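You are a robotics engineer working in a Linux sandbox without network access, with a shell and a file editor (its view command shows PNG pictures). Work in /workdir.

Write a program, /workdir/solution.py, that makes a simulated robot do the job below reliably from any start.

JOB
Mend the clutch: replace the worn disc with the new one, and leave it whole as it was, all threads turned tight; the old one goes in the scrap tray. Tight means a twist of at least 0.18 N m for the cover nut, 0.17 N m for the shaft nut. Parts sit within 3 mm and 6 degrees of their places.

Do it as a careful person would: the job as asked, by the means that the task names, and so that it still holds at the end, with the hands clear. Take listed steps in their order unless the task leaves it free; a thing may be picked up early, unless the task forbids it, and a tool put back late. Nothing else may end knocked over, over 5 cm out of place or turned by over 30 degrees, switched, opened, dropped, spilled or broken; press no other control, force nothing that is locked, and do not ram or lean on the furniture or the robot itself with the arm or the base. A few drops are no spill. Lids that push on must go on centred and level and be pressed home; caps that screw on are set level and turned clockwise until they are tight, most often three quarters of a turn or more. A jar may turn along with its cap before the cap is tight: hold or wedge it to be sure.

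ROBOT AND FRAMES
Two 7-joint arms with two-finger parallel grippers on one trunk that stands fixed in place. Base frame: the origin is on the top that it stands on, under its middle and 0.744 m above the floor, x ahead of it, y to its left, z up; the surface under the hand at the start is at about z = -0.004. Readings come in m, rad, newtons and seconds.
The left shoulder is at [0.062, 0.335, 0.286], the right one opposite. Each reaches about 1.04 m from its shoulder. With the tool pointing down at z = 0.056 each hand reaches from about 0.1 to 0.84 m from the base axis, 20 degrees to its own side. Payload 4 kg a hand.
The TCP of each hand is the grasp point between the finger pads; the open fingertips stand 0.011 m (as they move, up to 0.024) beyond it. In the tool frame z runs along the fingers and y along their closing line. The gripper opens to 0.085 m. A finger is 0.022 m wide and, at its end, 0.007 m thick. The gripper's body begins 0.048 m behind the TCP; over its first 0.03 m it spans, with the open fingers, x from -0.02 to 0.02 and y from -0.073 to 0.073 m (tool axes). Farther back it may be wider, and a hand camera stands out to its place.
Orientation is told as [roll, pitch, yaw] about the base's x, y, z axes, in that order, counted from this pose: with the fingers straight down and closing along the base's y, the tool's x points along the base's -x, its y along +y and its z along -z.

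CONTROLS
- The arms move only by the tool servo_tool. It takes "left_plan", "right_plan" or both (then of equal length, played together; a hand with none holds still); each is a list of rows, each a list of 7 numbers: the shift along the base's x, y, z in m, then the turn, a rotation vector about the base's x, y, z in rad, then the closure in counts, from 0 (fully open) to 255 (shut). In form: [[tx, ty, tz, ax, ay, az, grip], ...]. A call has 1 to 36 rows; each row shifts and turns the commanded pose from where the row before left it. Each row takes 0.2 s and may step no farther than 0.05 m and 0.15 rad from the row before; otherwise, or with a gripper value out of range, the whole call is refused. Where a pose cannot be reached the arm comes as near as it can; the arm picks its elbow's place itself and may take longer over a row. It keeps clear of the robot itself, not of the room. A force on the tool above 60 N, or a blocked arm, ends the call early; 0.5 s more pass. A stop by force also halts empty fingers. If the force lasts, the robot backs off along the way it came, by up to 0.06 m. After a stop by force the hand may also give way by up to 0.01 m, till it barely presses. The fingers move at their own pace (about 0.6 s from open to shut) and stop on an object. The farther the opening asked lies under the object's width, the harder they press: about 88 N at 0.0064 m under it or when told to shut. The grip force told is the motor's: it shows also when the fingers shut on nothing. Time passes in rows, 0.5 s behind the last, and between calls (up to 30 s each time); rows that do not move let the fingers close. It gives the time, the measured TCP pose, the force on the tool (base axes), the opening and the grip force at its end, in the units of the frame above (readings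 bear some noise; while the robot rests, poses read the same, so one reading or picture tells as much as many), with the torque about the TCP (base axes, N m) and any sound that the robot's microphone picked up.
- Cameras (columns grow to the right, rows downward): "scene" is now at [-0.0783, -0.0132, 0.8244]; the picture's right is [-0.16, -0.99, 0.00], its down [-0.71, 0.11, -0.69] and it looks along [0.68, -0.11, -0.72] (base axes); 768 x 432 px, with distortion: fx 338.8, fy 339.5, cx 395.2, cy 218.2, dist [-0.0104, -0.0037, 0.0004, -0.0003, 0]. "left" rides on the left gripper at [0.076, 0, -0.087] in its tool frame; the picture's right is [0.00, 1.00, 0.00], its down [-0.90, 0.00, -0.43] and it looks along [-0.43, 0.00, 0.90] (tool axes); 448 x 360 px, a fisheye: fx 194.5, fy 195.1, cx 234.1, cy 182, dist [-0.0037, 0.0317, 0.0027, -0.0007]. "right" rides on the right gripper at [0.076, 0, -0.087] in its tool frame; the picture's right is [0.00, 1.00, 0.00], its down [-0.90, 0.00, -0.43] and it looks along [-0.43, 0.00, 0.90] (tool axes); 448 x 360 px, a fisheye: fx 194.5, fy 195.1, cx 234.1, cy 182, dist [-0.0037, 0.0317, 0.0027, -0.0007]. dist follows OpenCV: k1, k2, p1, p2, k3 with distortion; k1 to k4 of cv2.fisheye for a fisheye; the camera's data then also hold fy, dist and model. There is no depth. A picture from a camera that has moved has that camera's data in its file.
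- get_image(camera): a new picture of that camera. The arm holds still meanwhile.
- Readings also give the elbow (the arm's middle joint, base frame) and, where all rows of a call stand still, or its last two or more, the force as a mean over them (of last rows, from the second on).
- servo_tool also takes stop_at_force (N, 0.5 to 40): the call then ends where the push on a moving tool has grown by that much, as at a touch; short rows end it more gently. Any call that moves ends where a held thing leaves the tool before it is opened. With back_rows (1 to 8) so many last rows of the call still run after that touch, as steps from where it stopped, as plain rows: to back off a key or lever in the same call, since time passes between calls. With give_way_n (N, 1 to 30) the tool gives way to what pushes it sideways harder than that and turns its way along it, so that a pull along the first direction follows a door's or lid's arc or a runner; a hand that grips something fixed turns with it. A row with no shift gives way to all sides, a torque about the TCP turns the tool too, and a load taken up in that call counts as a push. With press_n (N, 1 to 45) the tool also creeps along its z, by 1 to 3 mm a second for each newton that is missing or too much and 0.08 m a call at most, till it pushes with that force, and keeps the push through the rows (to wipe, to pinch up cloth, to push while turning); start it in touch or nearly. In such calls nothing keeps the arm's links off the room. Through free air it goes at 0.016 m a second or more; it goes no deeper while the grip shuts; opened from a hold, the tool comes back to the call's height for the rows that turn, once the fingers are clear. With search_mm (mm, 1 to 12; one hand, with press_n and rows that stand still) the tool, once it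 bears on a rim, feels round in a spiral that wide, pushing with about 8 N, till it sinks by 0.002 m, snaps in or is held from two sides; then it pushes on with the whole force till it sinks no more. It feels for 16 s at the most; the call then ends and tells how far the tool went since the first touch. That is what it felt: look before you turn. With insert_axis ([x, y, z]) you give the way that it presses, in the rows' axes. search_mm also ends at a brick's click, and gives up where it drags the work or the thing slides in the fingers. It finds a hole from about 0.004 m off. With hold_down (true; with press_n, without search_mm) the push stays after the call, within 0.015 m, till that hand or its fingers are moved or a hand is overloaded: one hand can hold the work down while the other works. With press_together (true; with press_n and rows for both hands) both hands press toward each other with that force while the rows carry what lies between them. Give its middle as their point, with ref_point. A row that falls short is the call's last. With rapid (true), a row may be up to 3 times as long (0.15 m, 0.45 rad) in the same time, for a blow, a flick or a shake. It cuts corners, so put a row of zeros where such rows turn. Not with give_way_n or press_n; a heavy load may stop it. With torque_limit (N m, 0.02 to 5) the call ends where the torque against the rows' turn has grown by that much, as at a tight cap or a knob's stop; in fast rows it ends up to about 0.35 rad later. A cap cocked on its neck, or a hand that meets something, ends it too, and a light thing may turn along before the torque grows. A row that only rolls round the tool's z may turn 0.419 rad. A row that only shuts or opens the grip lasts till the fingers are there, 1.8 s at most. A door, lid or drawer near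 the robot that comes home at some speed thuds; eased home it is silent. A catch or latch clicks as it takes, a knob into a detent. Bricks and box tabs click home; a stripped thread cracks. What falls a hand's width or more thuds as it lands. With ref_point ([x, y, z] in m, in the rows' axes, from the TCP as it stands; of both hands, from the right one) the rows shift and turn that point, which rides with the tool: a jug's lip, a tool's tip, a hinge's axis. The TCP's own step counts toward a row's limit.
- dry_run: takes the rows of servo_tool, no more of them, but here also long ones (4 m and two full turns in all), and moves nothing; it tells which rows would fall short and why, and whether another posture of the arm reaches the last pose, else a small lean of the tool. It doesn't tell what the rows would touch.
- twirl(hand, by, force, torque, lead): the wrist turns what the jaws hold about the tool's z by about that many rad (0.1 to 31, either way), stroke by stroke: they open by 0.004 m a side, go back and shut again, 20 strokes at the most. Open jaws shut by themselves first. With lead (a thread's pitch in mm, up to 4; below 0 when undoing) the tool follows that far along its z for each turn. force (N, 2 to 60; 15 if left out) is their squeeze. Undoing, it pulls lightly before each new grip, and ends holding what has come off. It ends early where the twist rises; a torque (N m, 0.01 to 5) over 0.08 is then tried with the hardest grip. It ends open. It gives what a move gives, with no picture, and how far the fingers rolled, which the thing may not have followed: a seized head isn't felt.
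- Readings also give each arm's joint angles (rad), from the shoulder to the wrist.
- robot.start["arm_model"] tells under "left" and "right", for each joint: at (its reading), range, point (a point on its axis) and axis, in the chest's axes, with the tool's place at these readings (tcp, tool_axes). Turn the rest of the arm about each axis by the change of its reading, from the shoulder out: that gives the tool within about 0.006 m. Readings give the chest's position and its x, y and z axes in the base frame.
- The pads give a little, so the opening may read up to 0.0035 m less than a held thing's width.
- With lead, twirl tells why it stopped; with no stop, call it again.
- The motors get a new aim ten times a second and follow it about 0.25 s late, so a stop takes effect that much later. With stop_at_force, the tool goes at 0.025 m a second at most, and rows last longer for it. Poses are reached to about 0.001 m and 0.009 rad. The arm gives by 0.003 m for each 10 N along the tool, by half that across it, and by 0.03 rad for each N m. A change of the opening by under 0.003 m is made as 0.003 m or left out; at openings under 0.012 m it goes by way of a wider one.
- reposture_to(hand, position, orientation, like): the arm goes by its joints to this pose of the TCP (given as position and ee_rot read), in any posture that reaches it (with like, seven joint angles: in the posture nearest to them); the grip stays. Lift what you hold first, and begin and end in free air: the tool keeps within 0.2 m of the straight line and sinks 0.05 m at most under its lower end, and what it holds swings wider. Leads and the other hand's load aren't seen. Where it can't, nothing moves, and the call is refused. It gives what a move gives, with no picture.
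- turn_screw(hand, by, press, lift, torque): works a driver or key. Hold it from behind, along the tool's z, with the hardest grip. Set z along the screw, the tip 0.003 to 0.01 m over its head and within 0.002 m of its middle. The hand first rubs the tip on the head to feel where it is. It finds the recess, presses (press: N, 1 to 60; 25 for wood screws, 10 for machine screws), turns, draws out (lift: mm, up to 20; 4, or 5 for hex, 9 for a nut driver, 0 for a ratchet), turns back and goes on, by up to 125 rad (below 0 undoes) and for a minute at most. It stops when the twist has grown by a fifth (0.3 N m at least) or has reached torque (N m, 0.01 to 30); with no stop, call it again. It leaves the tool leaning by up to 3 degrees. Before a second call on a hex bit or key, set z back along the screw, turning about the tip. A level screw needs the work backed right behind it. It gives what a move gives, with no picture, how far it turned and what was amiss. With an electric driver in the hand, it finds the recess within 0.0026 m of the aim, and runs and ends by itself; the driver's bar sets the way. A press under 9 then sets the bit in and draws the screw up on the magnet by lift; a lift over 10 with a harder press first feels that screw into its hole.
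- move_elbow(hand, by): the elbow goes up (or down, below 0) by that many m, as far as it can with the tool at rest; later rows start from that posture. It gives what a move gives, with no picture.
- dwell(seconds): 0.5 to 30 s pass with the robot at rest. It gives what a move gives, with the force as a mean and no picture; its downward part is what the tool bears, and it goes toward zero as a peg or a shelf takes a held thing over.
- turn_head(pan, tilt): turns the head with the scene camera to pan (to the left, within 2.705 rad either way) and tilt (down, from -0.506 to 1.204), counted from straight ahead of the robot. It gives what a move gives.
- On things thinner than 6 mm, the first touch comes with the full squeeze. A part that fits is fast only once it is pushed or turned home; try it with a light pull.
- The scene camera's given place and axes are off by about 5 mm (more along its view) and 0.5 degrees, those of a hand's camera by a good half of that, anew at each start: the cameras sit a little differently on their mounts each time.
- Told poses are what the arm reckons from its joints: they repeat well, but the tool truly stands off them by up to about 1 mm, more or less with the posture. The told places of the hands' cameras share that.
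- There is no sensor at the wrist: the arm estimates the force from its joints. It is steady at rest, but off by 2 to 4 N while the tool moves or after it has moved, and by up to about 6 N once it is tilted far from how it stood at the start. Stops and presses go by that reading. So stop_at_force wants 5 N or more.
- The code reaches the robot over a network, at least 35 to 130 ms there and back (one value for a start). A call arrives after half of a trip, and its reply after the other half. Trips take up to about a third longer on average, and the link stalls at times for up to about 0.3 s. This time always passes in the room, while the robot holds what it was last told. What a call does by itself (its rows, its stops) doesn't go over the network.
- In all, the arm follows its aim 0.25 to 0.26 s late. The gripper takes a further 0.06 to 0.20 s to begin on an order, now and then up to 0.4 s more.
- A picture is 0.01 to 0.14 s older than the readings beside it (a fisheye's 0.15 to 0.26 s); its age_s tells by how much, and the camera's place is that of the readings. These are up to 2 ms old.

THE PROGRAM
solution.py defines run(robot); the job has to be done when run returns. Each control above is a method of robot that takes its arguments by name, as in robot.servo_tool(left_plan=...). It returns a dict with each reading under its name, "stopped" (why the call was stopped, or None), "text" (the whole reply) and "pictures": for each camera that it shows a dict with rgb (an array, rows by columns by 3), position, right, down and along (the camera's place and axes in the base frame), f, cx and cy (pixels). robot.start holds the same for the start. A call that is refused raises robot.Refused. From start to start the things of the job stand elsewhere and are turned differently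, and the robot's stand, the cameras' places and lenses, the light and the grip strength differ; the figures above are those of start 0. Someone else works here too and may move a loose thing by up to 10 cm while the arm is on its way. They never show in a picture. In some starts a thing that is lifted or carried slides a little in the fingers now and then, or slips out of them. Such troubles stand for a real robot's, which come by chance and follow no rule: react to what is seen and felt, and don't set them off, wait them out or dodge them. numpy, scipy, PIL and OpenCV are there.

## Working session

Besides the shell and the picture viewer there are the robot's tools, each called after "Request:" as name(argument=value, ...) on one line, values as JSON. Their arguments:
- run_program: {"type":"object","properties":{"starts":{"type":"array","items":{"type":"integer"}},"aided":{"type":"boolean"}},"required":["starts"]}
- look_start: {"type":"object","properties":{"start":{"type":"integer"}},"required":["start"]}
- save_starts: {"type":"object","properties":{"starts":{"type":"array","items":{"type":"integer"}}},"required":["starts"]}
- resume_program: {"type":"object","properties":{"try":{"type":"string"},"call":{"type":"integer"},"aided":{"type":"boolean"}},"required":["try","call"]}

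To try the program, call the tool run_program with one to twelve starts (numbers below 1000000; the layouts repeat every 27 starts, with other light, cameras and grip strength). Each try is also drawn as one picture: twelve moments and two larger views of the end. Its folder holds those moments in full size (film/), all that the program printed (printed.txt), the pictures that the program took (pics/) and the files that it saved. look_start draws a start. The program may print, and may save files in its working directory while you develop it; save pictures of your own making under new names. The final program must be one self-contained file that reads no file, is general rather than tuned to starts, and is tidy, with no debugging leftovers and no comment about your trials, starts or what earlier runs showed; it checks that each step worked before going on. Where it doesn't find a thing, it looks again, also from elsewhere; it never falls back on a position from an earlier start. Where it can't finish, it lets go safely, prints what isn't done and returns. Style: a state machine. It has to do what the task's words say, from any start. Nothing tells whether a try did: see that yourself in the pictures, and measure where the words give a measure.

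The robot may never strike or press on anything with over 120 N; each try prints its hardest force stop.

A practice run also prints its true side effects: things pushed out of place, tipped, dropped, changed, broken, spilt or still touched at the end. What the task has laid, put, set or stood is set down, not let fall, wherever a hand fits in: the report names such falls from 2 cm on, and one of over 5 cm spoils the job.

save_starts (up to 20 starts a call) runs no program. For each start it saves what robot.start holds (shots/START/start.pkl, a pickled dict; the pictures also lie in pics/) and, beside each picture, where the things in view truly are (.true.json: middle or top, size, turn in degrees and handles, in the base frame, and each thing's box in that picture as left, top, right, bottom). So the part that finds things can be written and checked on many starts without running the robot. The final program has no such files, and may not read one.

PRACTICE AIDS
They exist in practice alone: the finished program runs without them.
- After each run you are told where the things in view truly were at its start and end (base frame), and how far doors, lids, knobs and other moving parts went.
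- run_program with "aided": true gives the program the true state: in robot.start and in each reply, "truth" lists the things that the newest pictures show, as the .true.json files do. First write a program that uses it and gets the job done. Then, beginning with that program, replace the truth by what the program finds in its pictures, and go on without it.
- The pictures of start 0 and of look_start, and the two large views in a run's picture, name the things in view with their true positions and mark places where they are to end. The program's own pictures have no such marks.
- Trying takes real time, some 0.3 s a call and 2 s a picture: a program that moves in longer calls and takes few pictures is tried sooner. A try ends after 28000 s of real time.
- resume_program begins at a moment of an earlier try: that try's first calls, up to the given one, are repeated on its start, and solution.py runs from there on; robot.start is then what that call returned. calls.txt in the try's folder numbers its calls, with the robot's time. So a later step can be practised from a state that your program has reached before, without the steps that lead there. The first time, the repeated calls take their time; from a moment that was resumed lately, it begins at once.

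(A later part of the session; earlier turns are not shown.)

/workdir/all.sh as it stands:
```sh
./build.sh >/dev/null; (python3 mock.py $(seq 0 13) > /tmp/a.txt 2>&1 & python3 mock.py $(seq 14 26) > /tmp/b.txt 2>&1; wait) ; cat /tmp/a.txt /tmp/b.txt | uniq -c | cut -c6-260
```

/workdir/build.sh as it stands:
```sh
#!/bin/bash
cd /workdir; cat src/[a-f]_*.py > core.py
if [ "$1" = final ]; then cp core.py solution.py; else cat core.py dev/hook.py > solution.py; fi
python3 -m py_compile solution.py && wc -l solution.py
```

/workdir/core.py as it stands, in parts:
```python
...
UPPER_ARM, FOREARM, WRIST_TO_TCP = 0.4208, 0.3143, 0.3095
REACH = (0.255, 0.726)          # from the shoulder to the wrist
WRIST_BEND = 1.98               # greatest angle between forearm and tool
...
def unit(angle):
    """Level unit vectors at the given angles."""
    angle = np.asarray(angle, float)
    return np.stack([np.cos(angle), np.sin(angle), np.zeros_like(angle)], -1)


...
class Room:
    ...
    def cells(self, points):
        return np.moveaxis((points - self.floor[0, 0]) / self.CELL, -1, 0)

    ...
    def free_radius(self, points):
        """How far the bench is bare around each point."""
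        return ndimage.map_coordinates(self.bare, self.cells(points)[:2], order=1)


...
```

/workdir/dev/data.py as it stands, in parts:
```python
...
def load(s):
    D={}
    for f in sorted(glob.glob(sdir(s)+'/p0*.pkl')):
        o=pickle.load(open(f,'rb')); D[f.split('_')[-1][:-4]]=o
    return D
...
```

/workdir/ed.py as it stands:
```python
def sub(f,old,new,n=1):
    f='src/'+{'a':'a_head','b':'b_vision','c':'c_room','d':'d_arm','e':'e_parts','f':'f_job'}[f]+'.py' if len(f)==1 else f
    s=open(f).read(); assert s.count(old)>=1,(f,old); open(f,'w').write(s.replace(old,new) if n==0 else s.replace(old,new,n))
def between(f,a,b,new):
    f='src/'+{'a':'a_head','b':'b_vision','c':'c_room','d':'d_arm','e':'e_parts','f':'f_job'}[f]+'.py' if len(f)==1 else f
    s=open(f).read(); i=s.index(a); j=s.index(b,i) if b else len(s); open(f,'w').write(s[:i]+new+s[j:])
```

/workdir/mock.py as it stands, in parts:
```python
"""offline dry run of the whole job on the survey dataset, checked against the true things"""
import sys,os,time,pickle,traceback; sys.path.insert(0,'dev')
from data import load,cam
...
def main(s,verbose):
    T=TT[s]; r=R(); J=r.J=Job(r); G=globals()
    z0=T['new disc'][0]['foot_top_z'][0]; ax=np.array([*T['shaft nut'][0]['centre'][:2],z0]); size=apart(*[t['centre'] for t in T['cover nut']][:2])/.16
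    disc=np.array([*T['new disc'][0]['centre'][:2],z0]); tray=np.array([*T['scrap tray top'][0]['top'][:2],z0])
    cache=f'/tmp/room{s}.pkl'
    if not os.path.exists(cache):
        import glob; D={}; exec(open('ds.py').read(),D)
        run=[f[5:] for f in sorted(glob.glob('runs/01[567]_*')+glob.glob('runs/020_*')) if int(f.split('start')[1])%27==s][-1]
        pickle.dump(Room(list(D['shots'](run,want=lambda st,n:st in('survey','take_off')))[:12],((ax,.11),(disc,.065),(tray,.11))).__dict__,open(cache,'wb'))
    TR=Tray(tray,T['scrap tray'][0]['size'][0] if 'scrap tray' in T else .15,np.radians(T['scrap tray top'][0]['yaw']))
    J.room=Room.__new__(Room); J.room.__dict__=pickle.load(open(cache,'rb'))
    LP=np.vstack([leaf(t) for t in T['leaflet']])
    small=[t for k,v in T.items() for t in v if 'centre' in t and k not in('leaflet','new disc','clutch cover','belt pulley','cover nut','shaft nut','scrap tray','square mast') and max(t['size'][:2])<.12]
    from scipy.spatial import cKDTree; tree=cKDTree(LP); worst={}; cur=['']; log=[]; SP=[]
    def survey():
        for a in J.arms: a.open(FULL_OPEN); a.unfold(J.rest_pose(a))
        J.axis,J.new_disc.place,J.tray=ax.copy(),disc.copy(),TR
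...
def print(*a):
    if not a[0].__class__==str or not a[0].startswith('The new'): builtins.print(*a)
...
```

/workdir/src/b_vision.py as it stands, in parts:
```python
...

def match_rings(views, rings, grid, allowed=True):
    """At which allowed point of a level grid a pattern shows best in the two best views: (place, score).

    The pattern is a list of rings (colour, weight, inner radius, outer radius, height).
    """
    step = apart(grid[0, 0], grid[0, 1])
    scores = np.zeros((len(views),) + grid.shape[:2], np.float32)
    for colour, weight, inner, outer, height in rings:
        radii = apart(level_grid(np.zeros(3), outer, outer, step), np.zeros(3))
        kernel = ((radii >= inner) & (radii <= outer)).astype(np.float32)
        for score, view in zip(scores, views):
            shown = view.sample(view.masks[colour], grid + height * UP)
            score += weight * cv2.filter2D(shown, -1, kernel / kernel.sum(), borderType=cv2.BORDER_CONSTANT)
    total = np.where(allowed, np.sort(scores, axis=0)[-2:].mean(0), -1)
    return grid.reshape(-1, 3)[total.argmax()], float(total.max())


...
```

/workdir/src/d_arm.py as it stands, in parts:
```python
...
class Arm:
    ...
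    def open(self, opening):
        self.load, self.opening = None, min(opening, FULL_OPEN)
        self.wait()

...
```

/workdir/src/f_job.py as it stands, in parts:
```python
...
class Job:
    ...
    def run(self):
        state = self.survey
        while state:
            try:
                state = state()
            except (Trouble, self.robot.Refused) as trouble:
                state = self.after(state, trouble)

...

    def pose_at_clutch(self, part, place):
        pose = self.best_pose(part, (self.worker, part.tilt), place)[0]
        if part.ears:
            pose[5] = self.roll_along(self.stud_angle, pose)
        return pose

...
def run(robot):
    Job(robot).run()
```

```bash
cd /workdir && python3 - <<'E'
exec(open('ed.py').read())
sub('b','''def match_rings(views, rings, grid, allowed=True):
    """At which allowed point of a level grid a pattern shows best in the two best views: (place, score).
''','''def match_rings(views, rings, grid, handicap=0.0):
    """At which point of a level grid a pattern shows best in the two best views: (place, score).
''')
sub('b','total = np.where(allowed, np.sort(scores, axis=0)[-2:].mean(0), -1)','total = np.sort(scores, axis=0)[-2:].mean(0) - handicap')
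sub('f','''    def pose_at_clutch(self, part, place):''','''    def note_axis(self, nut):
        """Where a nut is felt to sit, there is its stud, or the shaft with all that goes on it."""
        on_shaft = [part for part in self.parts if part not in self.cover_nuts]
        for part in on_shaft if nut in on_shaft else [nut]:
            part.home[:2] = nut.place[:2]
            if part.state == "fitted":
                part.place[:2] = nut.place[:2]

    def pose_at_clutch(self, part, place):''')
E
grep -n "home\[:2\]" src_017/*.py; rm -f /tmp/room*.pkl; time F=1 bash all.sh
```

```text
src_017/f_job.py:137:            nut.home[:2] = stud[:2]
src_017/f_job.py:165:                other.home[:2] = other.place[:2] if other is part else part.place[:2]
 1 Traceback (most recent call last):
 1   File "/workdir/mock.py", line 106, in <module>
 1     for s in (map(int,sys.argv[1:]) if len(sys.argv)>1 else range(27)): main(s,'V' in os.environ)
 1                                                                         ~~~~^^^^^^^^^^^^^^^^^^^^^
 1   File "/workdir/mock.py", line 80, in main
 1     try: st=st()
 1             ~~^^
 1   File "<string>", line 903, in pick_up
 1   File "<string>", line 1368, in room_around
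 1   File "<string>", line 349, in free_radius
 1     raise RuntimeError('input and output rank must be > 0')
 1 RuntimeError: input and output rank must be > 0
 1 Traceback (most recent call last):
 1   File "/workdir/mock.py", line 106, in <module>
 1     for s in (map(int,sys.argv[1:]) if len(sys.argv)>1 else range(27)): main(s,'V' in os.environ)
 1                                                                         ~~~~^^^^^^^^^^^^^^^^^^^^^
 1   File "/workdir/mock.py", line 80, in main
 1     try: st=st()
 1             ~~^^
 1   File "<string>", line 903, in pick_up
 1   File "<string>", line 1368, in room_around
 1   File "<string>", line 349, in free_radius
 1     raise RuntimeError('input and output rank must be > 0')
 1 RuntimeError: input and output rank must be > 0
real	0m7.570s
user	0m13.328s
sys	0m0.376s
```

```bash
cd /workdir && sed -n 155,170p src_017/f_job.py; python3 - <<'E'
exec(open('ed.py').read())
sub('c','return ndimage.map_coordinates(self.bare, self.cells(points)[:2], order=1)','return ndimage.map_coordinates(self.bare, self.cells(points[None])[:2], order=1)[0]')
E
time F=1 bash all.sh
```

```text
                "lost": self.search, "started": self.tighten}[self.part.state]

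    def take_off(self):
        """Takes a part off the clutch and lifts it clear."""
        part, arm = self.part, self.use(self.worker)
        pose = self.pose_at_clutch(part, part.place)
        self.reach_in(part, pose)
        if part.pitch:
            pose = self.centre_on(part, pose)
            for other in [part] if part in self.cover_nuts else set(self.parts) - set(self.cover_nuts):
                other.home[:2] = other.place[:2] if other is part else part.place[:2]
                if other.state == "fitted":
                    other.place[:2] = part.place[:2]
            self.unscrew(part, pose)
        else:
            arm.grip(part.width, HARD)
 1 Traceback (most recent call last):
 1   File "/workdir/mock.py", line 106, in <module>
 1     for s in (map(int,sys.argv[1:]) if len(sys.argv)>1 else range(27)): main(s,'V' in os.environ)
 1                                                                         ~~~~^^^^^^^^^^^^^^^^^^^^^
 1   File "/workdir/mock.py", line 80, in main
 1     try: st=st()
 1             ~~^^
 1   File "<string>", line 921, in turn_over
 1   File "<string>", line 1456, in fly
 1   File "/workdir/mock.py", line 71, in follow
 1     def follow(a,poses): check(a,poses); return fo(a,poses)
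 1                                                 ~~^^^^^^^^^
 1   File "<string>", line 524, in follow
 1   File "<string>", line 495, in send
 1   File "/workdir/mock.py", line 18, in servo_tool
 1     assert np.linalg.norm(r[:3])<=.05,r
 1            ^^^^^^^^^^^^^^^^^^^^^^^^^^
 1 AssertionError: [-6.22003148e-02 -2.84063484e-02  0.00000000e+00 -6.24309799e-03
 1  -1.34321425e-03 -1.36722969e-02  1.34790734e+02]
 1 Traceback (most recent call last):
 1   File "/workdir/mock.py", line 106, in <module>
 1     for s in (map(int,sys.argv[1:]) if len(sys.argv)>1 else range(27)): main(s,'V' in os.environ)
 1                                                                         ~~~~^^^^^^^^^^^^^^^^^^^^^
 1   File "/workdir/mock.py", line 80, in main
 1     try: st=st()
 1             ~~^^
 1   File "<string>", line 921, in turn_over
 1   File "<string>", line 1456, in fly
 1   File "/workdir/mock.py", line 71, in follow
 1     def follow(a,poses): check(a,poses); return fo(a,poses)
 1                                                 ~~^^^^^^^^^
 1   File "<string>", line 524, in follow
 1   File "<string>", line 495, in send
 1   File "/workdir/mock.py", line 18, in servo_tool
 1     assert np.linalg.norm(r[:3])<=.05,r
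 1            ^^^^^^^^^^^^^^^^^^^^^^^^^^
 1 AssertionError: [-6.21998931e-02 -2.84061509e-02  0.00000000e+00 -6.24309799e-03
 1  -1.34321425e-03 -1.36722969e-02  1.34808838e+02]
real	0m7.060s
user	0m11.655s
sys	0m0.633s
```

```bash
cd /workdir && python3 - <<'E'
exec(open('ed.py').read())
between('d','        lean = np.arctan2((hand * unit','        tcp = self.shoulder + radius','''        outward, down = (hand * unit(polar[..., 1])).sum(-1), -hand[..., 2]
        bend = np.arccos(np.maximum(np.cos(WRIST_BEND - 0.02) * WRIST_TO_TCP / np.hypot(outward, down), -1))
        slope = bend - np.pi / 2 + np.arctan2(outward, down)            # the forearm's steepest
        bent = FOREARM * np.cos(slope) + np.sqrt(np.maximum(UPPER_ARM ** 2 - (rise - FOREARM * np.sin(slope)) ** 2, 0))
        stretched = np.sqrt(np.maximum(REACH[1] ** 2 - rise ** 2, 0))
        radius = np.min([polar[..., 0], stretched, np.where(rise > REACH[1] * np.sin(slope), bent, np.inf)], axis=0)
''')
E
time F=1 bash all.sh
```

```text
 1 Traceback (most recent call last):
 1   File "/workdir/mock.py", line 106, in <module>
 1     for s in (map(int,sys.argv[1:]) if len(sys.argv)>1 else range(27)): main(s,'V' in os.environ)
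 1                                                                         ~~~~^^^^^^^^^^^^^^^^^^^^^
 1   File "/workdir/mock.py", line 80, in main
 1     try: st=st()
 1             ~~^^
 1   File "<string>", line 918, in turn_over
 1   File "<string>", line 1457, in fly
 1   File "/workdir/mock.py", line 71, in follow
 1     def follow(a,poses): check(a,poses); return fo(a,poses)
 1                                                 ~~^^^^^^^^^
 1   File "<string>", line 525, in follow
 1   File "<string>", line 496, in send
 1   File "/workdir/mock.py", line 18, in servo_tool
 1     assert np.linalg.norm(r[:3])<=.05,r
 1            ^^^^^^^^^^^^^^^^^^^^^^^^^^
 1 AssertionError: [-2.95049383e-01 -2.05112156e-02  0.00000000e+00  8.01500277e-03
 1   7.76843599e-03  6.05503079e-03  2.37896264e+02]
 1 Traceback (most recent call last):
 1   File "/workdir/mock.py", line 106, in <module>
 1     for s in (map(int,sys.argv[1:]) if len(sys.argv)>1 else range(27)): main(s,'V' in os.environ)
 1                                                                         ~~~~^^^^^^^^^^^^^^^^^^^^^
 1   File "/workdir/mock.py", line 80, in main
 1     try: st=st()
 1             ~~^^
 1   File "<string>", line 918, in turn_over
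 1   File "<string>", line 1457, in fly
 1   File "/workdir/mock.py", line 71, in follow
 1     def follow(a,poses): check(a,poses); return fo(a,poses)
 1                                                 ~~^^^^^^^^^
 1   File "<string>", line 525, in follow
 1   File "<string>", line 496, in send
 1   File "/workdir/mock.py", line 18, in servo_tool
 1     assert np.linalg.norm(r[:3])<=.05,r
 1            ^^^^^^^^^^^^^^^^^^^^^^^^^^
 1 AssertionError: [-2.95049383e-01 -2.05112156e-02  0.00000000e+00  8.01500277e-03
 1   7.76843599e-03  6.05503079e-03  2.37906569e+02]
real	0m7.044s
user	0m11.975s
sys	0m0.572s
```

```bash
cd /workdir && python3 - <<'E'
exec(open('ed.py').read())
sub('d','slope = bend - np.pi / 2 + np.arctan2(outward, down)            # the forearm\'s steepest','slope = np.minimum(bend + np.arctan2(outward, down), np.pi) - np.pi / 2     # the forearm\'s steepest')
E
time F=1 bash all.sh
```

```text
 1 <string>:525: UserWarning: Gimbal lock detected. Setting third angle to zero since it is not possible to uniquely determine all angles.
 1 <string>:559: UserWarning: Gimbal lock detected. Setting third angle to zero since it is not possible to uniquely determine all angles.
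 1 0 right cpu 11 min 28 {} ['worn disR0.5@0.72,-0.15', 'worn disL0.4@0.77,0.14', 'cover nuL0.0@0.64,0.42', 'cover nuL0.2@0.70,-0.10']
 1 1 right cpu 18 min 15 {'pick_up new disc': 14} ['coverR0.0@0.70,-0.52(!8)', 'worn disR0.5@0.82,-0.07', 'cover nuL0.0@0.76,0.32', 'cover nuL0.2@0.74,0.02', 'cover nuR0.2@0.74,-0.52']
 1 2 right cpu 19 min 10 {'pick_up new disc': 10} ['worn disR0.5@0.78,0.06', 'new discL0.8@0.85,0.21', 'new discL0.4@0.76,-0.10', 'cover nuL0.0@0.76,0.32', 'cover nuL0.4@0.74,-0.12']
 1 3 right cpu 14 min 21 {} ['worn disR0.5@0.78,-0.08', 'new discL0.4@0.78,0.09', 'cover nuL0.0@0.76,0.32', 'cover nuL0.0@0.12,0.08']
 1 4 right cpu 12 min 20 {} ['worn disR0.5@0.85,-0.05', 'cover nuL0.0@0.76,0.32', 'cover nuL0.3@0.72,-0.08']
 1 5 right cpu 19 min 32 {} ['worn disR0.5@0.77,-0.00', 'worn disR0.7@0.89,-0.09', 'new discL0.6@0.76,0.01', 'cover nuL0.0@0.76,0.32', 'cover nuL0.2@0.72,-0.06']
 1 6 right cpu 15 min 31 {} ['worn disR0.5@0.77,-0.00', 'worn disL0.5@0.84,0.28', 'cover nuL0.0@0.74,0.34', 'cover nuL0.2@0.72,-0.06']
 1 7 left cpu 9 min 39 {} ['worn disL0.5@0.20,-0.01', 'cover nuR0.0@0.70,-0.56', 'cover nuR0.2@0.32,0.38']
 1 8 right cpu 17 min 24 {} ['coverR0.0@0.60,-0.50(!11)', 'worn disR0.5@0.79,-0.02', 'worn disL0.4@0.85,0.15', 'cover nuL0.0@0.76,0.32', 'cover nuL0.4@0.74,-0.14']
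 1 Traceback (most recent call last):
 1   File "/workdir/mock.py", line 106, in <module>
 1     for s in (map(int,sys.argv[1:]) if len(sys.argv)>1 else range(27)): main(s,'V' in os.environ)
 1                                                                         ~~~~^^^^^^^^^^^^^^^^^^^^^
 1   File "/workdir/mock.py", line 39, in main
 1     pickle.dump(Room(list(D['shots'](run,want=lambda st,n:st in('survey','take_off')))[:12],((ax,.11),(disc,.065),(tray,.11))).__dict__,open(cache,'wb'))
 1                      ~~~~^^^^^^^^^^^^^^^^^^^^^^^^^^^^^^^^^^^^^^^^^^^^^^^^^^^^^^^^^^^^^
 1   File "<string>", line 22, in shots
 1 KeyError: 'rgb'
 1 <string>:525: UserWarning: Gimbal lock detected. Setting third angle to zero since it is not possible to uniquely determine all angles.
 1 <string>:559: UserWarning: Gimbal lock detected. Setting third angle to zero since it is not possible to uniquely determine all angles.
 1 14 right cpu 14 min 28 {} ['worn disR0.5@0.79,-0.04', 'worn disL0.5@0.86,0.23', 'cover nuL0.0@0.64,0.42', 'cover nuL0.4@0.74,-0.12']
 1 15 right cpu 15 min 11 {'pick_up new disc': 10} ['coverR0.0@0.62,-0.48(!0)', 'worn disR0.5@0.87,-0.06', 'new discL0.6@0.78,0.07', 'cover nuL0.0@0.76,0.32', 'cover nuL0.3@0.72,-0.12']
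 1 16 right cpu 19 min 34 {} ['worn disR0.5@0.87,-0.42', 'cover nuL0.0@0.76,0.32', 'cover nuL0.2@0.72,-0.06', 'worn disR0.5@0.77,-0.06', 'worn disL0.4@0.85,0.13']
 1 17 right cpu 22 min 34 {} ['worn disR0.5@0.74,-0.06', 'cover nuL0.0@0.76,0.32', 'cover nuL0.2@0.76,0.08', 'cover nuR0.4@0.74,-0.47']
 1 18 right cpu 21 min 13 {'pick_up cover nut': 13} ['worn disR0.5@0.75,-0.12', 'new discL0.5@0.83,0.00', 'cover nuL0.0@0.76,0.32', 'cover nuL0.3@0.78,0.02', 'cover nuR0.3@0.74,-0.50']
 1 19 right cpu 14 min 13 {'pick_up cover nut': 12} ['worn disR0.5@0.82,-0.05', 'new discL0.4@0.75,0.12', 'cover nuL0.0@0.76,0.32', 'cover nuL0.3@0.70,-0.14']
 1 20 right cpu 9 min 15 {'park cover nut': 14} ['worn disR0.5@0.82,0.02', 'cover nuL0.0@0.76,0.32', 'cover nuL0.3@0.72,-0.12']
 1 21 left cpu 14 min 38 {} ['worn disL0.5@0.16,-0.07', 'cover nuR0.0@0.76,-0.32', 'cover nuR0.2@0.20,0.12']
 1 22 right cpu 9 min 23 {} ['worn disR0.5@0.78,0.08', 'cover nuL0.0@0.76,0.32', 'cover nuL0.5@0.74,-0.11']
 1 23 right cpu 15 min 18 {} ['worn disR0.5@0.80,0.00', 'new discL0.3@0.76,0.14', 'cover nuL0.0@0.76,0.32', 'cover nuL0.3@0.72,-0.08']
 1 24 right cpu 10 min 28 {} ['worn disR0.5@0.74,0.16', 'cover nuL0.0@0.76,0.32', 'cover nuL0.3@0.72,-0.12']
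 1 25 right cpu 11 min 36 {} ['worn disR0.5@0.17,0.07', 'cover nuL0.0@0.22,0.54', 'cover nuL0.0@0.22,-0.14']
 1 26 right cpu 12 min 23 {} ['worn disR0.5@0.81,-0.00', 'worn disL0.5@0.83,0.15', 'cover nuL0.0@0.76,0.32', 'cover nuL0.3@0.72,-0.12']
real	3m18.347s
user	5m31.184s
sys	0m7.559s
```

```bash
cd /workdir && cat ds.py; ls runs | tail -22; cat dev/exp3.py; du -sh runs; df -h . | tail -1
```

```text
"""views with truth from recorded runs"""
import pickle,glob,re,sys,os
exec(open('/workdir/core.py').read())
NAMES={'pulley':'belt pulley','spacer':'spacer collar','cover':'clutch cover','spring':'clutch spring'}
def shots(*pats,want=lambda state,name:True):
    for f in sorted(sum([glob.glob(f'/workdir/runs/{a}/rec.pkl' if '_' in a else f'/workdir/runs/{a}_*/rec.pkl') for a in pats],[])):
        st,rec=pickle.load(open(f,'rb')); log=open(f[:-7]+'log.txt').read()
        states=[(int(m[3]),m[1],m[2]) for m in re.finditer(r'^== (\w+) (.*) t=\d+ call (\d+)',log,re.M)]
        sizes=re.findall(r'size ([\d.]+) \[(.*?)\] \[(.*?)\]',log)
        green={}; pend=[]; last=st; worker=None; n0=0
        if sizes: size=float(sizes[-1][0]); axis,err=(np.array(x.split(),float)/1000 for x in sizes[-1][1:])
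        elif os.path.exists(f[:-7]+'states.pkl') and states:
            SS=pickle.load(open(f[:-7]+'states.pkl','rb')); n0=states[0][0]
            if n0 not in SS: continue
            d,arms,_,_,_,w,_,_=pickle.loads(SS[n0]); size,axis,green,worker,err=d['size'],d['axis'],d['green'],arms[w]['side'],arms[w]['camera_error']
        else: continue
        for i,(n,k,o) in enumerate(rec,n0):
            if n!='get_image': last=o; continue
            c=k['camera']; _,S,name=[s for s in states if s[0]<=i][-1]
            if S=='measure': worker=c
            if S!='survey' and not want(S,name): continue
            p=dict(o['pictures'][c]); p['rgb']=cv2.imdecode(p['rgb'],1); v=View(p); v.cam=c
            if c!='scene':
                v.tcp=np.array(last[c+'_position']); v.opening=last[c+'_opening']; v.mount(Rotation.from_euler('xyz',last[c+'_ee_rot']).as_matrix()@DOWN,err if c==worker else np.zeros(6)); v.hide_fingers(v.tcp,v.opening)
            v.run=f.split('/')[-2]; v.call=i+1; v.state=S; v.name=name; v.size=size; v.axis=axis; v.truth=[t for t in o.get('truth',[]) if 'centre' in t]
            if S=='survey': pend.append(v); continue
            if not green:
                green={c:bench_tone([w for w in pend if w.cam==c]) for c in('scene','left','right')}
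                for w in pend:
                    if want('survey',''): w.name_colours(green[w.cam]); yield w
            v.green=green[c]; v.name_colours(green[c]); yield v
def true_of(v,name=None):
    ts=[t for t in v.truth if t['name']==NAMES.get(name or v.name,name or v.name)]
    return min(ts,key=lambda t:apart(t['centre'],v.tcp)) if ts else None
def crop(v,p,half,px=150,im=None):
    u=v.project(np.array(p,float)); h=half*v.lens['f']/np.linalg.norm(p-v.origin); k=px/2/h
    return cv2.warpAffine(v.lens['rgb'][...,::-1] if im is None else im,np.array([[k,0,px/2-k*u[0]],[0,k,px/2-k*u[1]]]),(px,px),flags=cv2.INTER_CUBIC)
def sheet(ims,cols,f='/workdir/v/a.png'):
    ims=ims+[ims[0]*0]*(-len(ims)%cols); cv2.imwrite(f,np.vstack([np.hstack(ims[i:i+cols]) for i in range(0,len(ims),cols)]))
017_start40
017_start42
017_start43
017_start45
017_start48
017_start52
018_start52
019_start43
020_start31
020_start33
020_start35
020_start38
020_start41
020_start44
020_start46
020_start47
020_start49
020_start50
020_start51
020_start53
021_start47
022_start47

def _MAIN(J):
    rng = np.random.default_rng(_SEED)
    for i in _ORDER:
        part = J.part = J.parts[i]; J.agenda = [(part, 'fitted')]; J.blocked = []
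        if part.state != 'loose': continue
        try:
            for _ in range(2):
                if J.pick_up() == J.deliver: break
            arm = J.arm; h = rng.uniform(.05, .17); start = part.place.copy()
            arm.line(arm.drawn_in(changed(arm.pose, h - .02)))
            d = .02 * unit(arm.azimuth(arm.pose) + rng.choice([-1, 1]) * 1.65) * (rng.random() < .6)
            arm.load = None; arm.opening = part.width + rng.uniform(.002, .01); arm.pose[:3] += 3 * d
            arm.send(np.tile(d, (3, 1)), np.zeros((3, 3))); arm.wait(rows=8); arm.open(FULL_OPEN)
            _w('== search %s t=0 call %d' % (part.name, J.robot.n))
            for off in ((0, -.07, 0), (0, .07, 0)):
                J.travel(arm, arm.viewpoint(start + off)); J.look(arm)
            others = [p.place for p in J.parts if p is not part and p.name == part.name]
            ts = [t for t in _T['now'] if t['name'] == _NAMES.get(part.name, part.name) and all(apart(t['centre'], o) > .004 for o in others)]
            if not ts: print(part.name, 'gone'); part.state = 'lost'; continue
            t = ts[0]; part.place = J.on_bench(t['centre']); part.state = 'loose'
            print(part.name, 'h %.2f v %.2f' % (h, np.linalg.norm(d)), 'tilt', t.get('tilt'), 'moved %.3f' % apart(start + 2 * d, part.place), t['foot_top_z'])
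            _w('== inspect %s t=0 call %d' % (part.name, J.robot.n))
            pose = changed(J.best_pose(part, (arm, LEAN), part.place)[0], .07)
            for side in (-1, 1):
                J.travel(arm, arm.drawn_in(pose + np.append(side * .06 * unit(pose[3] + np.pi / 2) - .03 * unit(pose[3]), [0, 0, 0]))); J.look(arm)
            if t.get('tilt') not in (0, 180) or (t.get('tilt') and i in (3, 4, 5, 7, 8)): part.state = 'odd'
        except Trouble as e:
            print(part.name, e); J.withdraw()
1.5G	runs
/dev/vda        252G  3.2G   79G   4% /
```

```bash
cd /workdir && python3 - <<'E'
import glob,pickle
for s in range(9,14):
    out=[]
    for f in sorted(glob.glob('runs/0[12]*')):
        if int(f.split('start')[1])%27==s:
            try:
                st,rec=pickle.load(open(f+'/rec.pkl','rb')); p=[o for n,k,o in rec if n=='get_image'][0]['pictures']; out.append((f[5:],'rgb' in list(p.values())[0]))
            except Exception as e: out.append((f,str(e)[:20]))
    print(s,out)
E
sed -i "s#runs/01\[567\]_\*#runs/01[67]_*#" mock.py; grep -n "load\b\|load(" dev/data.py | head; cat dev/data.py
```

```text
9 [('runs/010_start9', '[Errno 2] No such fi'), ('015_start9', False)]
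10 [('runs/010_start10', '[Errno 2] No such fi'), ('017_start37', True)]
11 [('runs/010_start11', '[Errno 2] No such fi'), ('020_start38', True)]
12 [('runs/010_start12', '[Errno 2] No such fi'), ('016_start12', True), ('017_start39', True)]
13 [('runs/010_start13', '[Errno 2] No such fi'), ('017_start40', True)]
3:def load(s):
6:        o=pickle.load(open(f,'rb')); D[f.split('_')[-1][:-4]]=o
import glob,pickle,json,numpy as np
def sdir(s): return [d for d in sorted(glob.glob(f'/workdir/runs/*_start{s}')) if glob.glob(d+'/p*_c4.pkl')][0]
def load(s):
    D={}
    for f in sorted(glob.glob(sdir(s)+'/p0*.pkl')):
        o=pickle.load(open(f,'rb')); D[f.split('_')[-1][:-4]]=o
    return D
def cam(o): return list(o['pictures'].values())[0]
def truth(D):
    T={}
    for o in D.values():
        for t in o['truth']:
            if 'centre' in t: T.setdefault(t['name'],{})[tuple(np.round(t['centre'],2))]=t
            else: T.setdefault(t['name']+' top',{})[0]=t
    return {k:list(v.values()) for k,v in T.items()}
```

```bash
cd /workdir && python3 - <<'E'
exec(open('ed.py').read())
sub('mock.py',"%27==s][-1]\n","%27==s]\n        if not run: return\n        run=run[-1]\n")
sub('mock.py',"import sys,os,time","import warnings; warnings.simplefilter('ignore')\nimport sys,os,time")
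E
time bash all.sh
```

```text
 1 0 right cpu 5 min 28 {} ['worn disR0.5@0.72,-0.15', 'worn disL0.4@0.77,0.14']
 1 1 right cpu 7 min 15 {'pick_up new disc': 14} ['coverR0.0@0.70,-0.52(!8)', 'worn disR0.5@0.82,-0.07']
 1 2 right cpu 12 min 10 {'pick_up new disc': 10} ['worn disR0.5@0.78,0.06', 'new discL0.8@0.85,0.21', 'new discL0.4@0.76,-0.10']
 1 3 right cpu 7 min 21 {} ['worn disR0.5@0.78,-0.08', 'new discL0.4@0.78,0.09']
 1 4 right cpu 4 min 20 {} ['worn disR0.5@0.85,-0.05']
 1 5 right cpu 12 min 32 {} ['worn disR0.5@0.77,-0.00', 'worn disR0.7@0.89,-0.09', 'new discL0.6@0.76,0.01']
 1 6 right cpu 7 min 31 {} ['worn disR0.5@0.77,-0.00', 'worn disL0.5@0.84,0.28']
 1 7 left cpu 2 min 39 {} ['worn disL0.5@0.20,-0.01']
 1 8 right cpu 8 min 32 {} ['coverR0.0@0.60,-0.50(!11)', 'worn disR0.5@0.79,-0.02', 'worn disL0.4@0.85,0.15']
 1 10 right cpu 9 min 28 {} ['worn disR0.5@0.79,-0.04', 'worn disL0.5@0.77,0.23', 'new discR0.7@0.87,-0.18']
 1 11 right cpu 8 min 45 {} ['worn disR0.5@0.80,0.01', 'new discL0.5@0.39,0.06']
 1 12 right cpu 12 min 17 {} ['worn disR0.5@0.80,-0.02', 'new discL0.3@0.78,0.12', 'new discR0.6@0.87,-0.50']
 1 13 right cpu 8 min 28 {} ['worn disR0.5@0.78,-0.10', 'new discL0.5@0.79,0.04']
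 1 14 right cpu 6 min 28 {} ['worn disR0.5@0.79,-0.04', 'worn disL0.5@0.86,0.23']
 1 15 right cpu 7 min 11 {'pick_up new disc': 10} ['coverR0.0@0.62,-0.48(!0)', 'worn disR0.5@0.87,-0.06', 'new discL0.6@0.78,0.07']
 1 16 right cpu 11 min 34 {} ['worn disR0.5@0.87,-0.42', 'worn disR0.5@0.77,-0.06', 'worn disL0.4@0.85,0.13']
 1 17 right cpu 8 min 34 {} ['worn disR0.5@0.74,-0.06']
 1 18 right cpu 7 min 13 {'pick_up cover nut': 12} ['worn disR0.5@0.75,-0.12', 'new discL0.5@0.83,0.00']
 1 19 right cpu 8 min 22 {} ['worn disR0.5@0.82,-0.05', 'new discL0.4@0.75,0.12']
 1 20 right cpu 2 min 15 {'park cover nut': 14} ['worn disR0.5@0.82,0.02']
 1 21 left cpu 6 min 38 {} ['worn disL0.5@0.16,-0.07']
 1 22 right cpu 2 min 42 {} ['worn disR0.5@0.78,0.08']
 1 23 right cpu 7 min 18 {} ['worn disR0.5@0.80,0.00', 'new discL0.3@0.76,0.14']
 1 24 right cpu 2 min 28 {} ['worn disR0.5@0.74,0.16']
 1 25 right cpu 3 min 36 {} ['worn disR0.5@0.17,0.07']
 1 26 right cpu 6 min 23 {} ['worn disR0.5@0.81,-0.00', 'worn disL0.5@0.83,0.15']
real	1m45.958s
user	2m56.945s
sys	0m4.204s
```

```bash
cd /workdir && ./build.sh && cp -r src src_023
```

```text
1580 solution.py
```

Request:
run_program(starts=[33,35,45,48,49,50,36,52], aided=true)

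```text
start 33: the program ran to its end; ended at 1034 s after 643 calls; force stops 0; side effects: clutch spring on the floor; picture: runs/023_start33/film.png
truly, at the start (base frame, m): new disc middle [0.868, -0.058, 0.005], turned 128.0 degrees; clutch cover middle [0.677, -0.23, 0.062], turned 90.0 degrees; belt pulley middle [0.677, -0.23, 0.105], turned 90.0 degrees; cover nut middle [0.677, -0.304, 0.056], turned -80.0 degrees; cover nut middle [0.677, -0.156, 0.056], turned 97.0 degrees; shaft nut middle [0.677, -0.23, 0.122], turned 157.0 degrees; leaflet middle [0.463, -0.3, 0.133], turned 90.0 degrees; leaflet middle [0.536, 0.14, 0.133], turned -90.0 degrees; felt washer middle [0.293, 0.209, 0.012], turned -90.0 degrees; tension nut middle [0.298, -0.306, 0.011], turned -90.0 degrees; tension nut middle [0.298, -0.245, 0.011], turned -90.0 degrees; felt washer middle [0.293, 0.265, 0.012], turned -90.0 degrees; tension nut middle [0.298, -0.184, 0.011], turned -90.0 degrees; tension disc middle [0.237, 0.209, 0.012], turned -90.0 degrees; eyelet bar middle [0.317, 0.01, 0.004], turned -90.0 degrees; felt washer middle [0.293, 0.32, 0.012], turned -90.0 degrees
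truly, at the end (base frame, m): new disc middle [0.678, -0.23, 0.038], turned 132.0 degrees; clutch cover middle [0.661, -0.419, 0.018], turned 82.0 degrees; spacer collar middle [0.82, -0.439, 0.0], turned 69.0 degrees; belt pulley middle [0.841, -0.339, 0.003], turned 80.0 degrees; cover nut middle [0.701, -0.559, 0.004], turned -169.0 degrees; cover nut middle [0.641, -0.559, 0.004], turned -94.0 degrees; shaft nut middle [0.741, -0.519, 0.002], turned -61.0 degrees; worn disc middle [0.848, 0.275, 0.009], turned 117.0 degrees; scrap tray top [0.849, 0.277, -0.001], turned 70.0 degrees; overlock cone middle [0.788, -0.661, 0.043], turned 91.0 degrees; overlock cone middle [0.787, -0.75, 0.043], turned 90.0 degrees; overlock cone middle [0.877, -0.66, 0.043], turned 90.0 degrees; square mast middle [0.677, -0.71, 0.105], turned 90.0 degrees; overlock cone middle [0.877, -0.75, 0.043], turned 90.0 degrees; mast block middle [0.677, -0.71, 0.008], turned 90.0 degrees; cone adapter middle [0.877, -0.87, 0.014], turned 90.0 degrees
pick_up worn disc: the fingers did not find it
fit spring: it slipped out of the fingers
take_off spring: the fingers did not find it
pick_up spring: it is not where it was
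pick_up spring: it is not where it was
pick_up spring: the right arm could not go on
pick_up spring: the fingers did not find it
pick_up spring: the right arm could not go on
recover spring: the right arm could not go on
pick_up spring: the right arm could not go on
Not done: the spring is not fitted; the cover is not fitted; the cover nut is not fitted; the cover nut is not fitted; the spacer is not fitted; the pulley is not fitted; the shaft nut is not fitted
give_up spring: the right arm could not go on

start 35: the program ran to its end; ended at 1692 s after 940 calls; force stops 0; side effects: none; picture: runs/023_start35/film.png
truly, at the start (base frame, m): new disc middle [0.842, -0.157, 0.006], turned -106.0 degrees; clutch cover middle [0.656, -0.318, 0.064], turned 83.0 degrees; belt pulley middle [0.656, -0.318, 0.106], turned 83.0 degrees; cover nut middle [0.647, -0.391, 0.057], turned -31.0 degrees; cover nut middle [0.665, -0.245, 0.058], turned 118.0 degrees; shaft nut middle [0.656, -0.318, 0.124], turned 95.0 degrees; scrap tray top [0.857, 0.148, 0.001], turned -104.0 degrees; leaflet middle [0.56, 0.066, 0.127], turned -97.0 degrees; leaflet middle [0.433, -0.361, 0.127], turned 79.0 degrees; felt washer middle [0.331, 0.16, 0.015], turned -97.0 degrees; tension nut middle [0.27, -0.347, 0.014], turned -97.0 degrees; felt washer middle [0.338, 0.219, 0.015], turned -97.0 degrees; tension nut middle [0.277, -0.287, 0.014], turned -97.0 degrees; eyelet bar middle [0.327, -0.036, 0.005], turned -97.0 degrees; felt washer middle [0.346, 0.279, 0.015], turned -97.0 degrees; beehive spring middle [0.21, -0.34, 0.015], turned -97.0 degrees
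truly, at the end (base frame, m): new disc middle [0.656, -0.318, 0.04], turned -118.0 degrees; clutch cover middle [0.656, -0.317, 0.064], turned 83.0 degrees; spacer collar middle [0.656, -0.318, 0.092], turned 83.0 degrees; belt pulley middle [0.656, -0.318, 0.106], turned 83.0 degrees; cover nut middle [0.647, -0.391, 0.057], turned 141.0 degrees; cover nut middle [0.665, -0.245, 0.057], turned 144.0 degrees; shaft nut middle [0.656, -0.318, 0.122], turned -12.0 degrees; worn disc middle [0.851, 0.15, 0.011], turned 129.0 degrees; scrap tray top [0.857, 0.148, 0.001], turned -104.0 degrees; leaflet middle [0.335, -0.793, 0.127], turned -97.0 degrees; square mast middle [0.598, -0.794, 0.115], turned 83.0 degrees; leaflet middle [0.512, 0.999, 0.127], turned -97.0 degrees
pick_up worn disc: the fingers did not find it
The new disc is in, the nuts are tight and the worn disc lies in the scrap tray.

start 45: the program ran to its end; ended at 1684 s after 896 calls; force stops 0; side effects: none; picture: runs/023_start45/film.png
truly, at the start (base frame, m): new disc middle [0.8, 0.158, 0.011], turned 167.0 degrees; clutch cover middle [0.681, -0.309, 0.072], turned 95.0 degrees; belt pulley middle [0.681, -0.309, 0.117], turned 95.0 degrees; cover nut middle [0.688, -0.387, 0.065], turned 117.0 degrees; cover nut middle [0.675, -0.23, 0.065], turned -61.0 degrees; shaft nut middle [0.681, -0.309, 0.134], turned 95.0 degrees; scrap tray top [0.753, -0.113, 0.004], turned -23.0 degrees; leaflet middle [0.455, -0.408, 0.129], turned 96.0 degrees; leaflet middle [0.509, 0.048, 0.129], turned -85.0 degrees; tension nut middle [0.295, -0.3, 0.016], turned -85.0 degrees; tension nut middle [0.3, -0.356, 0.016], turned -85.0 degrees; beehive spring middle [0.239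, -0.305, 0.018], turned -85.0 degrees; tension nut middle [0.305, -0.412, 0.016], turned -85.0 degrees; beehive spring middle [0.244, -0.361, 0.018], turned -85.0 degrees; spring board middle [0.244, -0.361, 0.004], turned -85.0 degrees; beehive spring middle [0.249, -0.417, 0.018], turned -85.0 degrees
truly, at the end (base frame, m): new disc middle [0.682, -0.309, 0.046], turned 152.0 degrees; clutch cover middle [0.681, -0.309, 0.072], turned 94.0 degrees; belt pulley middle [0.681, -0.309, 0.117], turned 95.0 degrees; cover nut middle [0.688, -0.387, 0.064], turned -16.0 degrees; cover nut middle [0.675, -0.23, 0.064], turned 160.0 degrees; shaft nut middle [0.681, -0.309, 0.134], turned 108.0 degrees; worn disc middle [0.753, -0.116, 0.015], turned 125.0 degrees; scrap tray top [0.753, -0.113, 0.004], turned -23.0 degrees; leaflet middle [0.273, 0.951, 0.129], turned -85.0 degrees; leaflet middle [0.464, -0.839, 0.129], turned -85.0 degrees; waistband patch middle [0.285, -0.709, 0.019], turned -85.0 degrees; pocket sample middle [0.191, -0.717, 0.019], turned -85.0 degrees; trims board middle [0.25, -0.927, 0.018], turned -85.0 degrees; zip sample middle [0.227, -0.634, 0.021], turned -85.0 degrees
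The new disc is in, the nuts are tight and the worn disc lies in the scrap tray.

start 48: the program ran to its end; ended at 1874 s after 1101 calls; force stops 0; side effects: none; picture: runs/023_start48/film.png
truly, at the start (base frame, m): new disc middle [0.194, 0.151, 0.009], turned 49.0 degrees; clutch cover middle [0.313, 0.399, 0.067], turned -94.0 degrees; belt pulley middle [0.313, 0.399, 0.11], turned -94.0 degrees; cover nut middle [0.318, 0.473, 0.06], turned -94.0 degrees; cover nut middle [0.308, 0.324, 0.06], turned -94.0 degrees; shaft nut middle [0.313, 0.399, 0.126], turned -94.0 degrees; scrap tray top [0.161, -0.076, 0.003], turned -31.0 degrees; leaflet middle [0.428, 0.02, 0.135], turned 86.0 degrees; leaflet middle [0.531, 0.454, 0.135], turned -94.0 degrees; square mast middle [0.346, 0.877, 0.105], turned -94.0 degrees; scrap tray middle [0.161, -0.076, 0.01], turned -31.0 degrees; leaflet middle [0.609, 0.889, 0.135], turned 86.0 degrees; overlock cone middle [0.233, 0.835, 0.046], turned -94.0 degrees; mast block middle [0.346, 0.877, 0.012], turned -94.0 degrees; felt washer middle [0.665, -0.066, 0.017], turned 86.0 degrees; eyelet bar middle [0.655, 0.134, 0.008], turned 86.0 degrees
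truly, at the end (base frame, m): clutch cover middle [0.313, 0.398, 0.067], turned -94.0 degrees; belt pulley middle [0.313, 0.399, 0.11], turned -94.0 degrees; cover nut middle [0.318, 0.473, 0.06], turned -50.0 degrees; cover nut middle [0.308, 0.324, 0.06], turned -88.0 degrees; shaft nut middle [0.313, 0.399, 0.126], turned 84.0 degrees; worn disc middle [0.163, -0.076, 0.013], turned -139.0 degrees; scrap tray top [0.162, -0.077, 0.003], turned -31.0 degrees; overlock cone middle [0.233, 0.835, 0.046], turned -94.0 degrees; overlock cone middle [0.239, 0.925, 0.046], turned -94.0 degrees; overlock cone middle [0.143, 0.841, 0.046], turned -94.0 degrees; overlock cone middle [0.15, 0.931, 0.046], turned -94.0 degrees; leaflet middle [0.524, -0.909, 0.135], turned 86.0 degrees
The new disc is in, the nuts are tight and the worn disc lies in the scrap tray.

start 49: the program ran to its end; ended at 1518 s after 869 calls; force stops 0; side effects: none; picture: runs/023_start49/film.png
truly, at the start (base frame, m): new disc middle [0.735, -0.096, 0.007], turned 81.0 degrees; clutch cover middle [0.665, -0.284, 0.067], turned 90.0 degrees; belt pulley middle [0.665, -0.284, 0.112], turned 90.0 degrees; cover nut middle [0.664, -0.362, 0.06], turned 90.0 degrees; cover nut middle [0.665, -0.206, 0.062], turned -92.0 degrees; shaft nut middle [0.665, -0.284, 0.13], turned 90.0 degrees; scrap tray top [0.786, 0.081, 0.0], turned 96.0 degrees; leaflet middle [0.526, 0.087, 0.123], turned -90.0 degrees; waistband patch middle [0.234, -0.653, 0.014], turned -90.0 degrees; felt washer middle [0.29, 0.152, 0.016], turned -90.0 degrees; leaflet middle [0.4, -0.792, 0.123], turned -90.0 degrees; zip sample middle [0.183, -0.565, 0.016], turned -90.0 degrees; eyelet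 bar middle [0.307, -0.042, 0.006], turned -90.0 degrees; pocket sample middle [0.139, -0.653, 0.014], turned -90.0 degrees; sample rest middle [0.182, -0.586, 0.004], turned -90.0 degrees; felt washer middle [0.291, 0.214, 0.016], turned -90.0 degrees
truly, at the end (base frame, m): clutch cover middle [0.665, -0.284, 0.067], turned 90.0 degrees; belt pulley middle [0.665, -0.284, 0.112], turned 89.0 degrees; cover nut middle [0.664, -0.362, 0.06], turned 137.0 degrees; cover nut middle [0.665, -0.206, 0.06], turned -25.0 degrees; shaft nut middle [0.665, -0.284, 0.13], turned -126.0 degrees; worn disc middle [0.785, 0.084, 0.011], turned 100.0 degrees; scrap tray top [0.786, 0.081, 0.0], turned 96.0 degrees; leaflet middle [0.4, -0.792, 0.123], turned -90.0 degrees; leaflet middle [0.373, 1.008, 0.123], turned -90.0 degrees; trims board middle [0.178, -0.861, 0.016], turned -90.0 degrees; waistband patch middle [0.234, -0.653, 0.014], turned -90.0 degrees; leaflet middle [0.403, 0.568, 0.123], turned 90.0 degrees
fit shaft nut: it slipped out of the fingers
The new disc is in, the nuts are tight and the worn disc lies in the scrap tray.

start 50: the program ran to its end; ended at 1524 s after 821 calls; force stops 0; side effects: none; picture: runs/023_start50/film.png
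truly, at the start (base frame, m): clutch cover middle [0.666, -0.256, 0.069], turned 88.0 degrees; belt pulley middle [0.666, -0.256, 0.114], turned 88.0 degrees; cover nut middle [0.662, -0.333, 0.062], turned -103.0 degrees; cover nut middle [0.669, -0.178, 0.062], turned 88.0 degrees; shaft nut middle [0.666, -0.256, 0.131], turned 88.0 degrees; leaflet middle [0.458, -0.315, 0.128], turned 93.0 degrees; leaflet middle [0.541, 0.12, 0.128], turned -92.0 degrees; felt washer middle [0.305, 0.195, 0.017], turned -92.0 degrees; tension nut middle [0.288, -0.254, 0.014], turned -92.0 degrees; tension nut middle [0.291, -0.192, 0.014], turned -92.0 degrees; felt washer middle [0.308, 0.255, 0.017], turned -92.0 degrees; tension nut middle [0.286, -0.317, 0.014], turned -92.0 degrees; tension disc middle [0.245, 0.197, 0.017], turned -92.0 degrees; felt washer middle [0.311, 0.316, 0.017], turned -92.0 degrees; tension disc middle [0.247, 0.258, 0.017], turned -92.0 degrees; eyelet bar middle [0.316, 0.0, 0.007], turned -92.0 degrees
truly, at the end (base frame, m): new disc middle [0.666, -0.256, 0.044], turned 24.0 degrees; clutch cover middle [0.666, -0.256, 0.069], turned 87.0 degrees; belt pulley middle [0.666, -0.255, 0.114], turned 86.0 degrees; cover nut middle [0.662, -0.333, 0.062], turned -5.0 degrees; cover nut middle [0.669, -0.178, 0.062], turned 150.0 degrees; shaft nut middle [0.666, -0.256, 0.131], turned -170.0 degrees; worn disc middle [0.8, 0.005, 0.013], turned 90.0 degrees; scrap tray top [0.802, 0.006, 0.002], turned 24.0 degrees; leaflet middle [0.383, -0.754, 0.128], turned -92.0 degrees; leaflet middle [0.42, 1.046, 0.128], turned -92.0 degrees; trims board middle [0.159, -0.814, 0.017], turned -92.0 degrees; leaflet middle [0.434, 0.605, 0.128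], turned 88.0 degrees
take_off cover: it slipped out of the fingers
The new disc is in, the nuts are tight and the worn disc lies in the scrap tray.

start 36: the program ran to its end; ended at 1657 s after 890 calls; force stops 0; side effects: none; picture: runs/023_start36/film.png
truly, at the start (base frame, m): clutch cover middle [0.677, -0.249, 0.06], turned 92.0 degrees; belt pulley middle [0.677, -0.249, 0.103], turned 92.0 degrees; cover nut middle [0.679, -0.324, 0.053], turned 92.0 degrees; cover nut middle [0.675, -0.174, 0.054], turned -144.0 degrees; shaft nut middle [0.677, -0.249, 0.121], turned -35.0 degrees; scrap tray top [0.828, -0.083, -0.004], turned -152.0 degrees; leaflet middle [0.465, -0.325, 0.131], turned 92.0 degrees; leaflet middle [0.526, 0.117, 0.131], turned -88.0 degrees; tension nut middle [0.294, -0.275, 0.009], turned -88.0 degrees; tension nut middle [0.293, -0.218, 0.009], turned -88.0 degrees; tension nut middle [0.296, -0.332, 0.009], turned -88.0 degrees; felt washer middle [0.284, 0.176, 0.011], turned -88.0 degrees; eyelet bar middle [0.31, -0.019, 0.002], turned -88.0 degrees; tension disc middle [0.225, 0.175, 0.01], turned -88.0 degrees; felt washer middle [0.282, 0.235, 0.011], turned -88.0 degrees; beehive spring middle [0.237, -0.276, 0.01], turned -88.0 degrees
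truly, at the end (base frame, m): new disc middle [0.677, -0.249, 0.036], turned -169.0 degrees; clutch cover middle [0.677, -0.25, 0.06], turned 92.0 degrees; belt pulley middle [0.677, -0.249, 0.103], turned 92.0 degrees; cover nut middle [0.679, -0.324, 0.053], turned -134.0 degrees; cover nut middle [0.675, -0.174, 0.053], turned 6.0 degrees; shaft nut middle [0.677, -0.249, 0.12], turned -14.0 degrees; worn disc middle [0.83, -0.079, 0.006], turned 87.0 degrees; scrap tray top [0.828, -0.083, -0.004], turned -152.0 degrees; leaflet middle [0.43, -0.766, 0.131], turned -88.0 degrees; leaflet middle [0.34, 1.032, 0.131], turned -88.0 degrees; leaflet middle [0.385, 0.593, 0.131], turned 92.0 degrees; trims board middle [0.211, -0.842, 0.01], turned -88.0 degrees
fit cover: it slipped out of the fingers
The new disc is in, the nuts are tight and the worn disc lies in the scrap tray.

start 52: the program ran to its end; ended at 2053 s after 1139 calls; force stops 0; side effects: none; picture: runs/023_start52/film.png
truly, at the start (base frame, m): new disc middle [0.197, -0.173, 0.011], turned -34.0 degrees; clutch cover middle [0.262, 0.259, 0.072], turned -84.0 degrees; belt pulley middle [0.262, 0.259, 0.117], turned -84.0 degrees; cover nut middle [0.255, 0.338, 0.065], turned -84.0 degrees; cover nut middle [0.27, 0.181, 0.065], turned -84.0 degrees; shaft nut middle [0.262, 0.259, 0.137], turned 83.0 degrees; scrap tray top [0.175, 0.076, 0.004], turned -161.0 degrees; leaflet middle [0.44, -0.095, 0.136], turned 96.0 degrees; leaflet middle [0.472, 0.793, 0.136], turned 96.0 degrees; square mast middle [0.215, 0.737, 0.115], turned -84.0 degrees; scrap tray middle [0.175, 0.076, 0.011], turned -161.0 degrees; leaflet middle [0.468, 0.35, 0.136], turned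 -84.0 degrees; waistband patch middle [0.652, 0.666, 0.019], turned 96.0 degrees; mast block middle [0.215, 0.737, 0.014], turned -84.0 degrees; eyelet bar middle [0.645, 0.056, 0.01], turned 96.0 degrees; overlock cone middle [0.11, 0.676, 0.046], turned -84.0 degrees
truly, at the end (base frame, m): new disc middle [0.263, 0.26, 0.046], turned 112.0 degrees; clutch cover middle [0.262, 0.259, 0.072], turned -84.0 degrees; belt pulley middle [0.263, 0.259, 0.117], turned -84.0 degrees; cover nut middle [0.255, 0.338, 0.065], turned 120.0 degrees; cover nut middle [0.27, 0.181, 0.065], turned -164.0 degrees; shaft nut middle [0.262, 0.259, 0.135], turned -91.0 degrees; worn disc middle [0.177, 0.078, 0.015], turned -51.0 degrees; scrap tray top [0.175, 0.075, 0.004], turned -161.0 degrees; square mast middle [0.215, 0.737, 0.115], turned -84.0 degrees; leaflet middle [0.472, 0.793, 0.136], turned 96.0 degrees; mast block middle [0.215, 0.737, 0.014], turned -84.0 degrees; overlock cone middle [0.101, 0.766, 0.046], turned -84.0 degrees; overlock cone middle [0.11, 0.676, 0.046], turned -84.0 degrees
The new disc is in, the nuts are tight and the worn disc lies in the scrap tray.
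```

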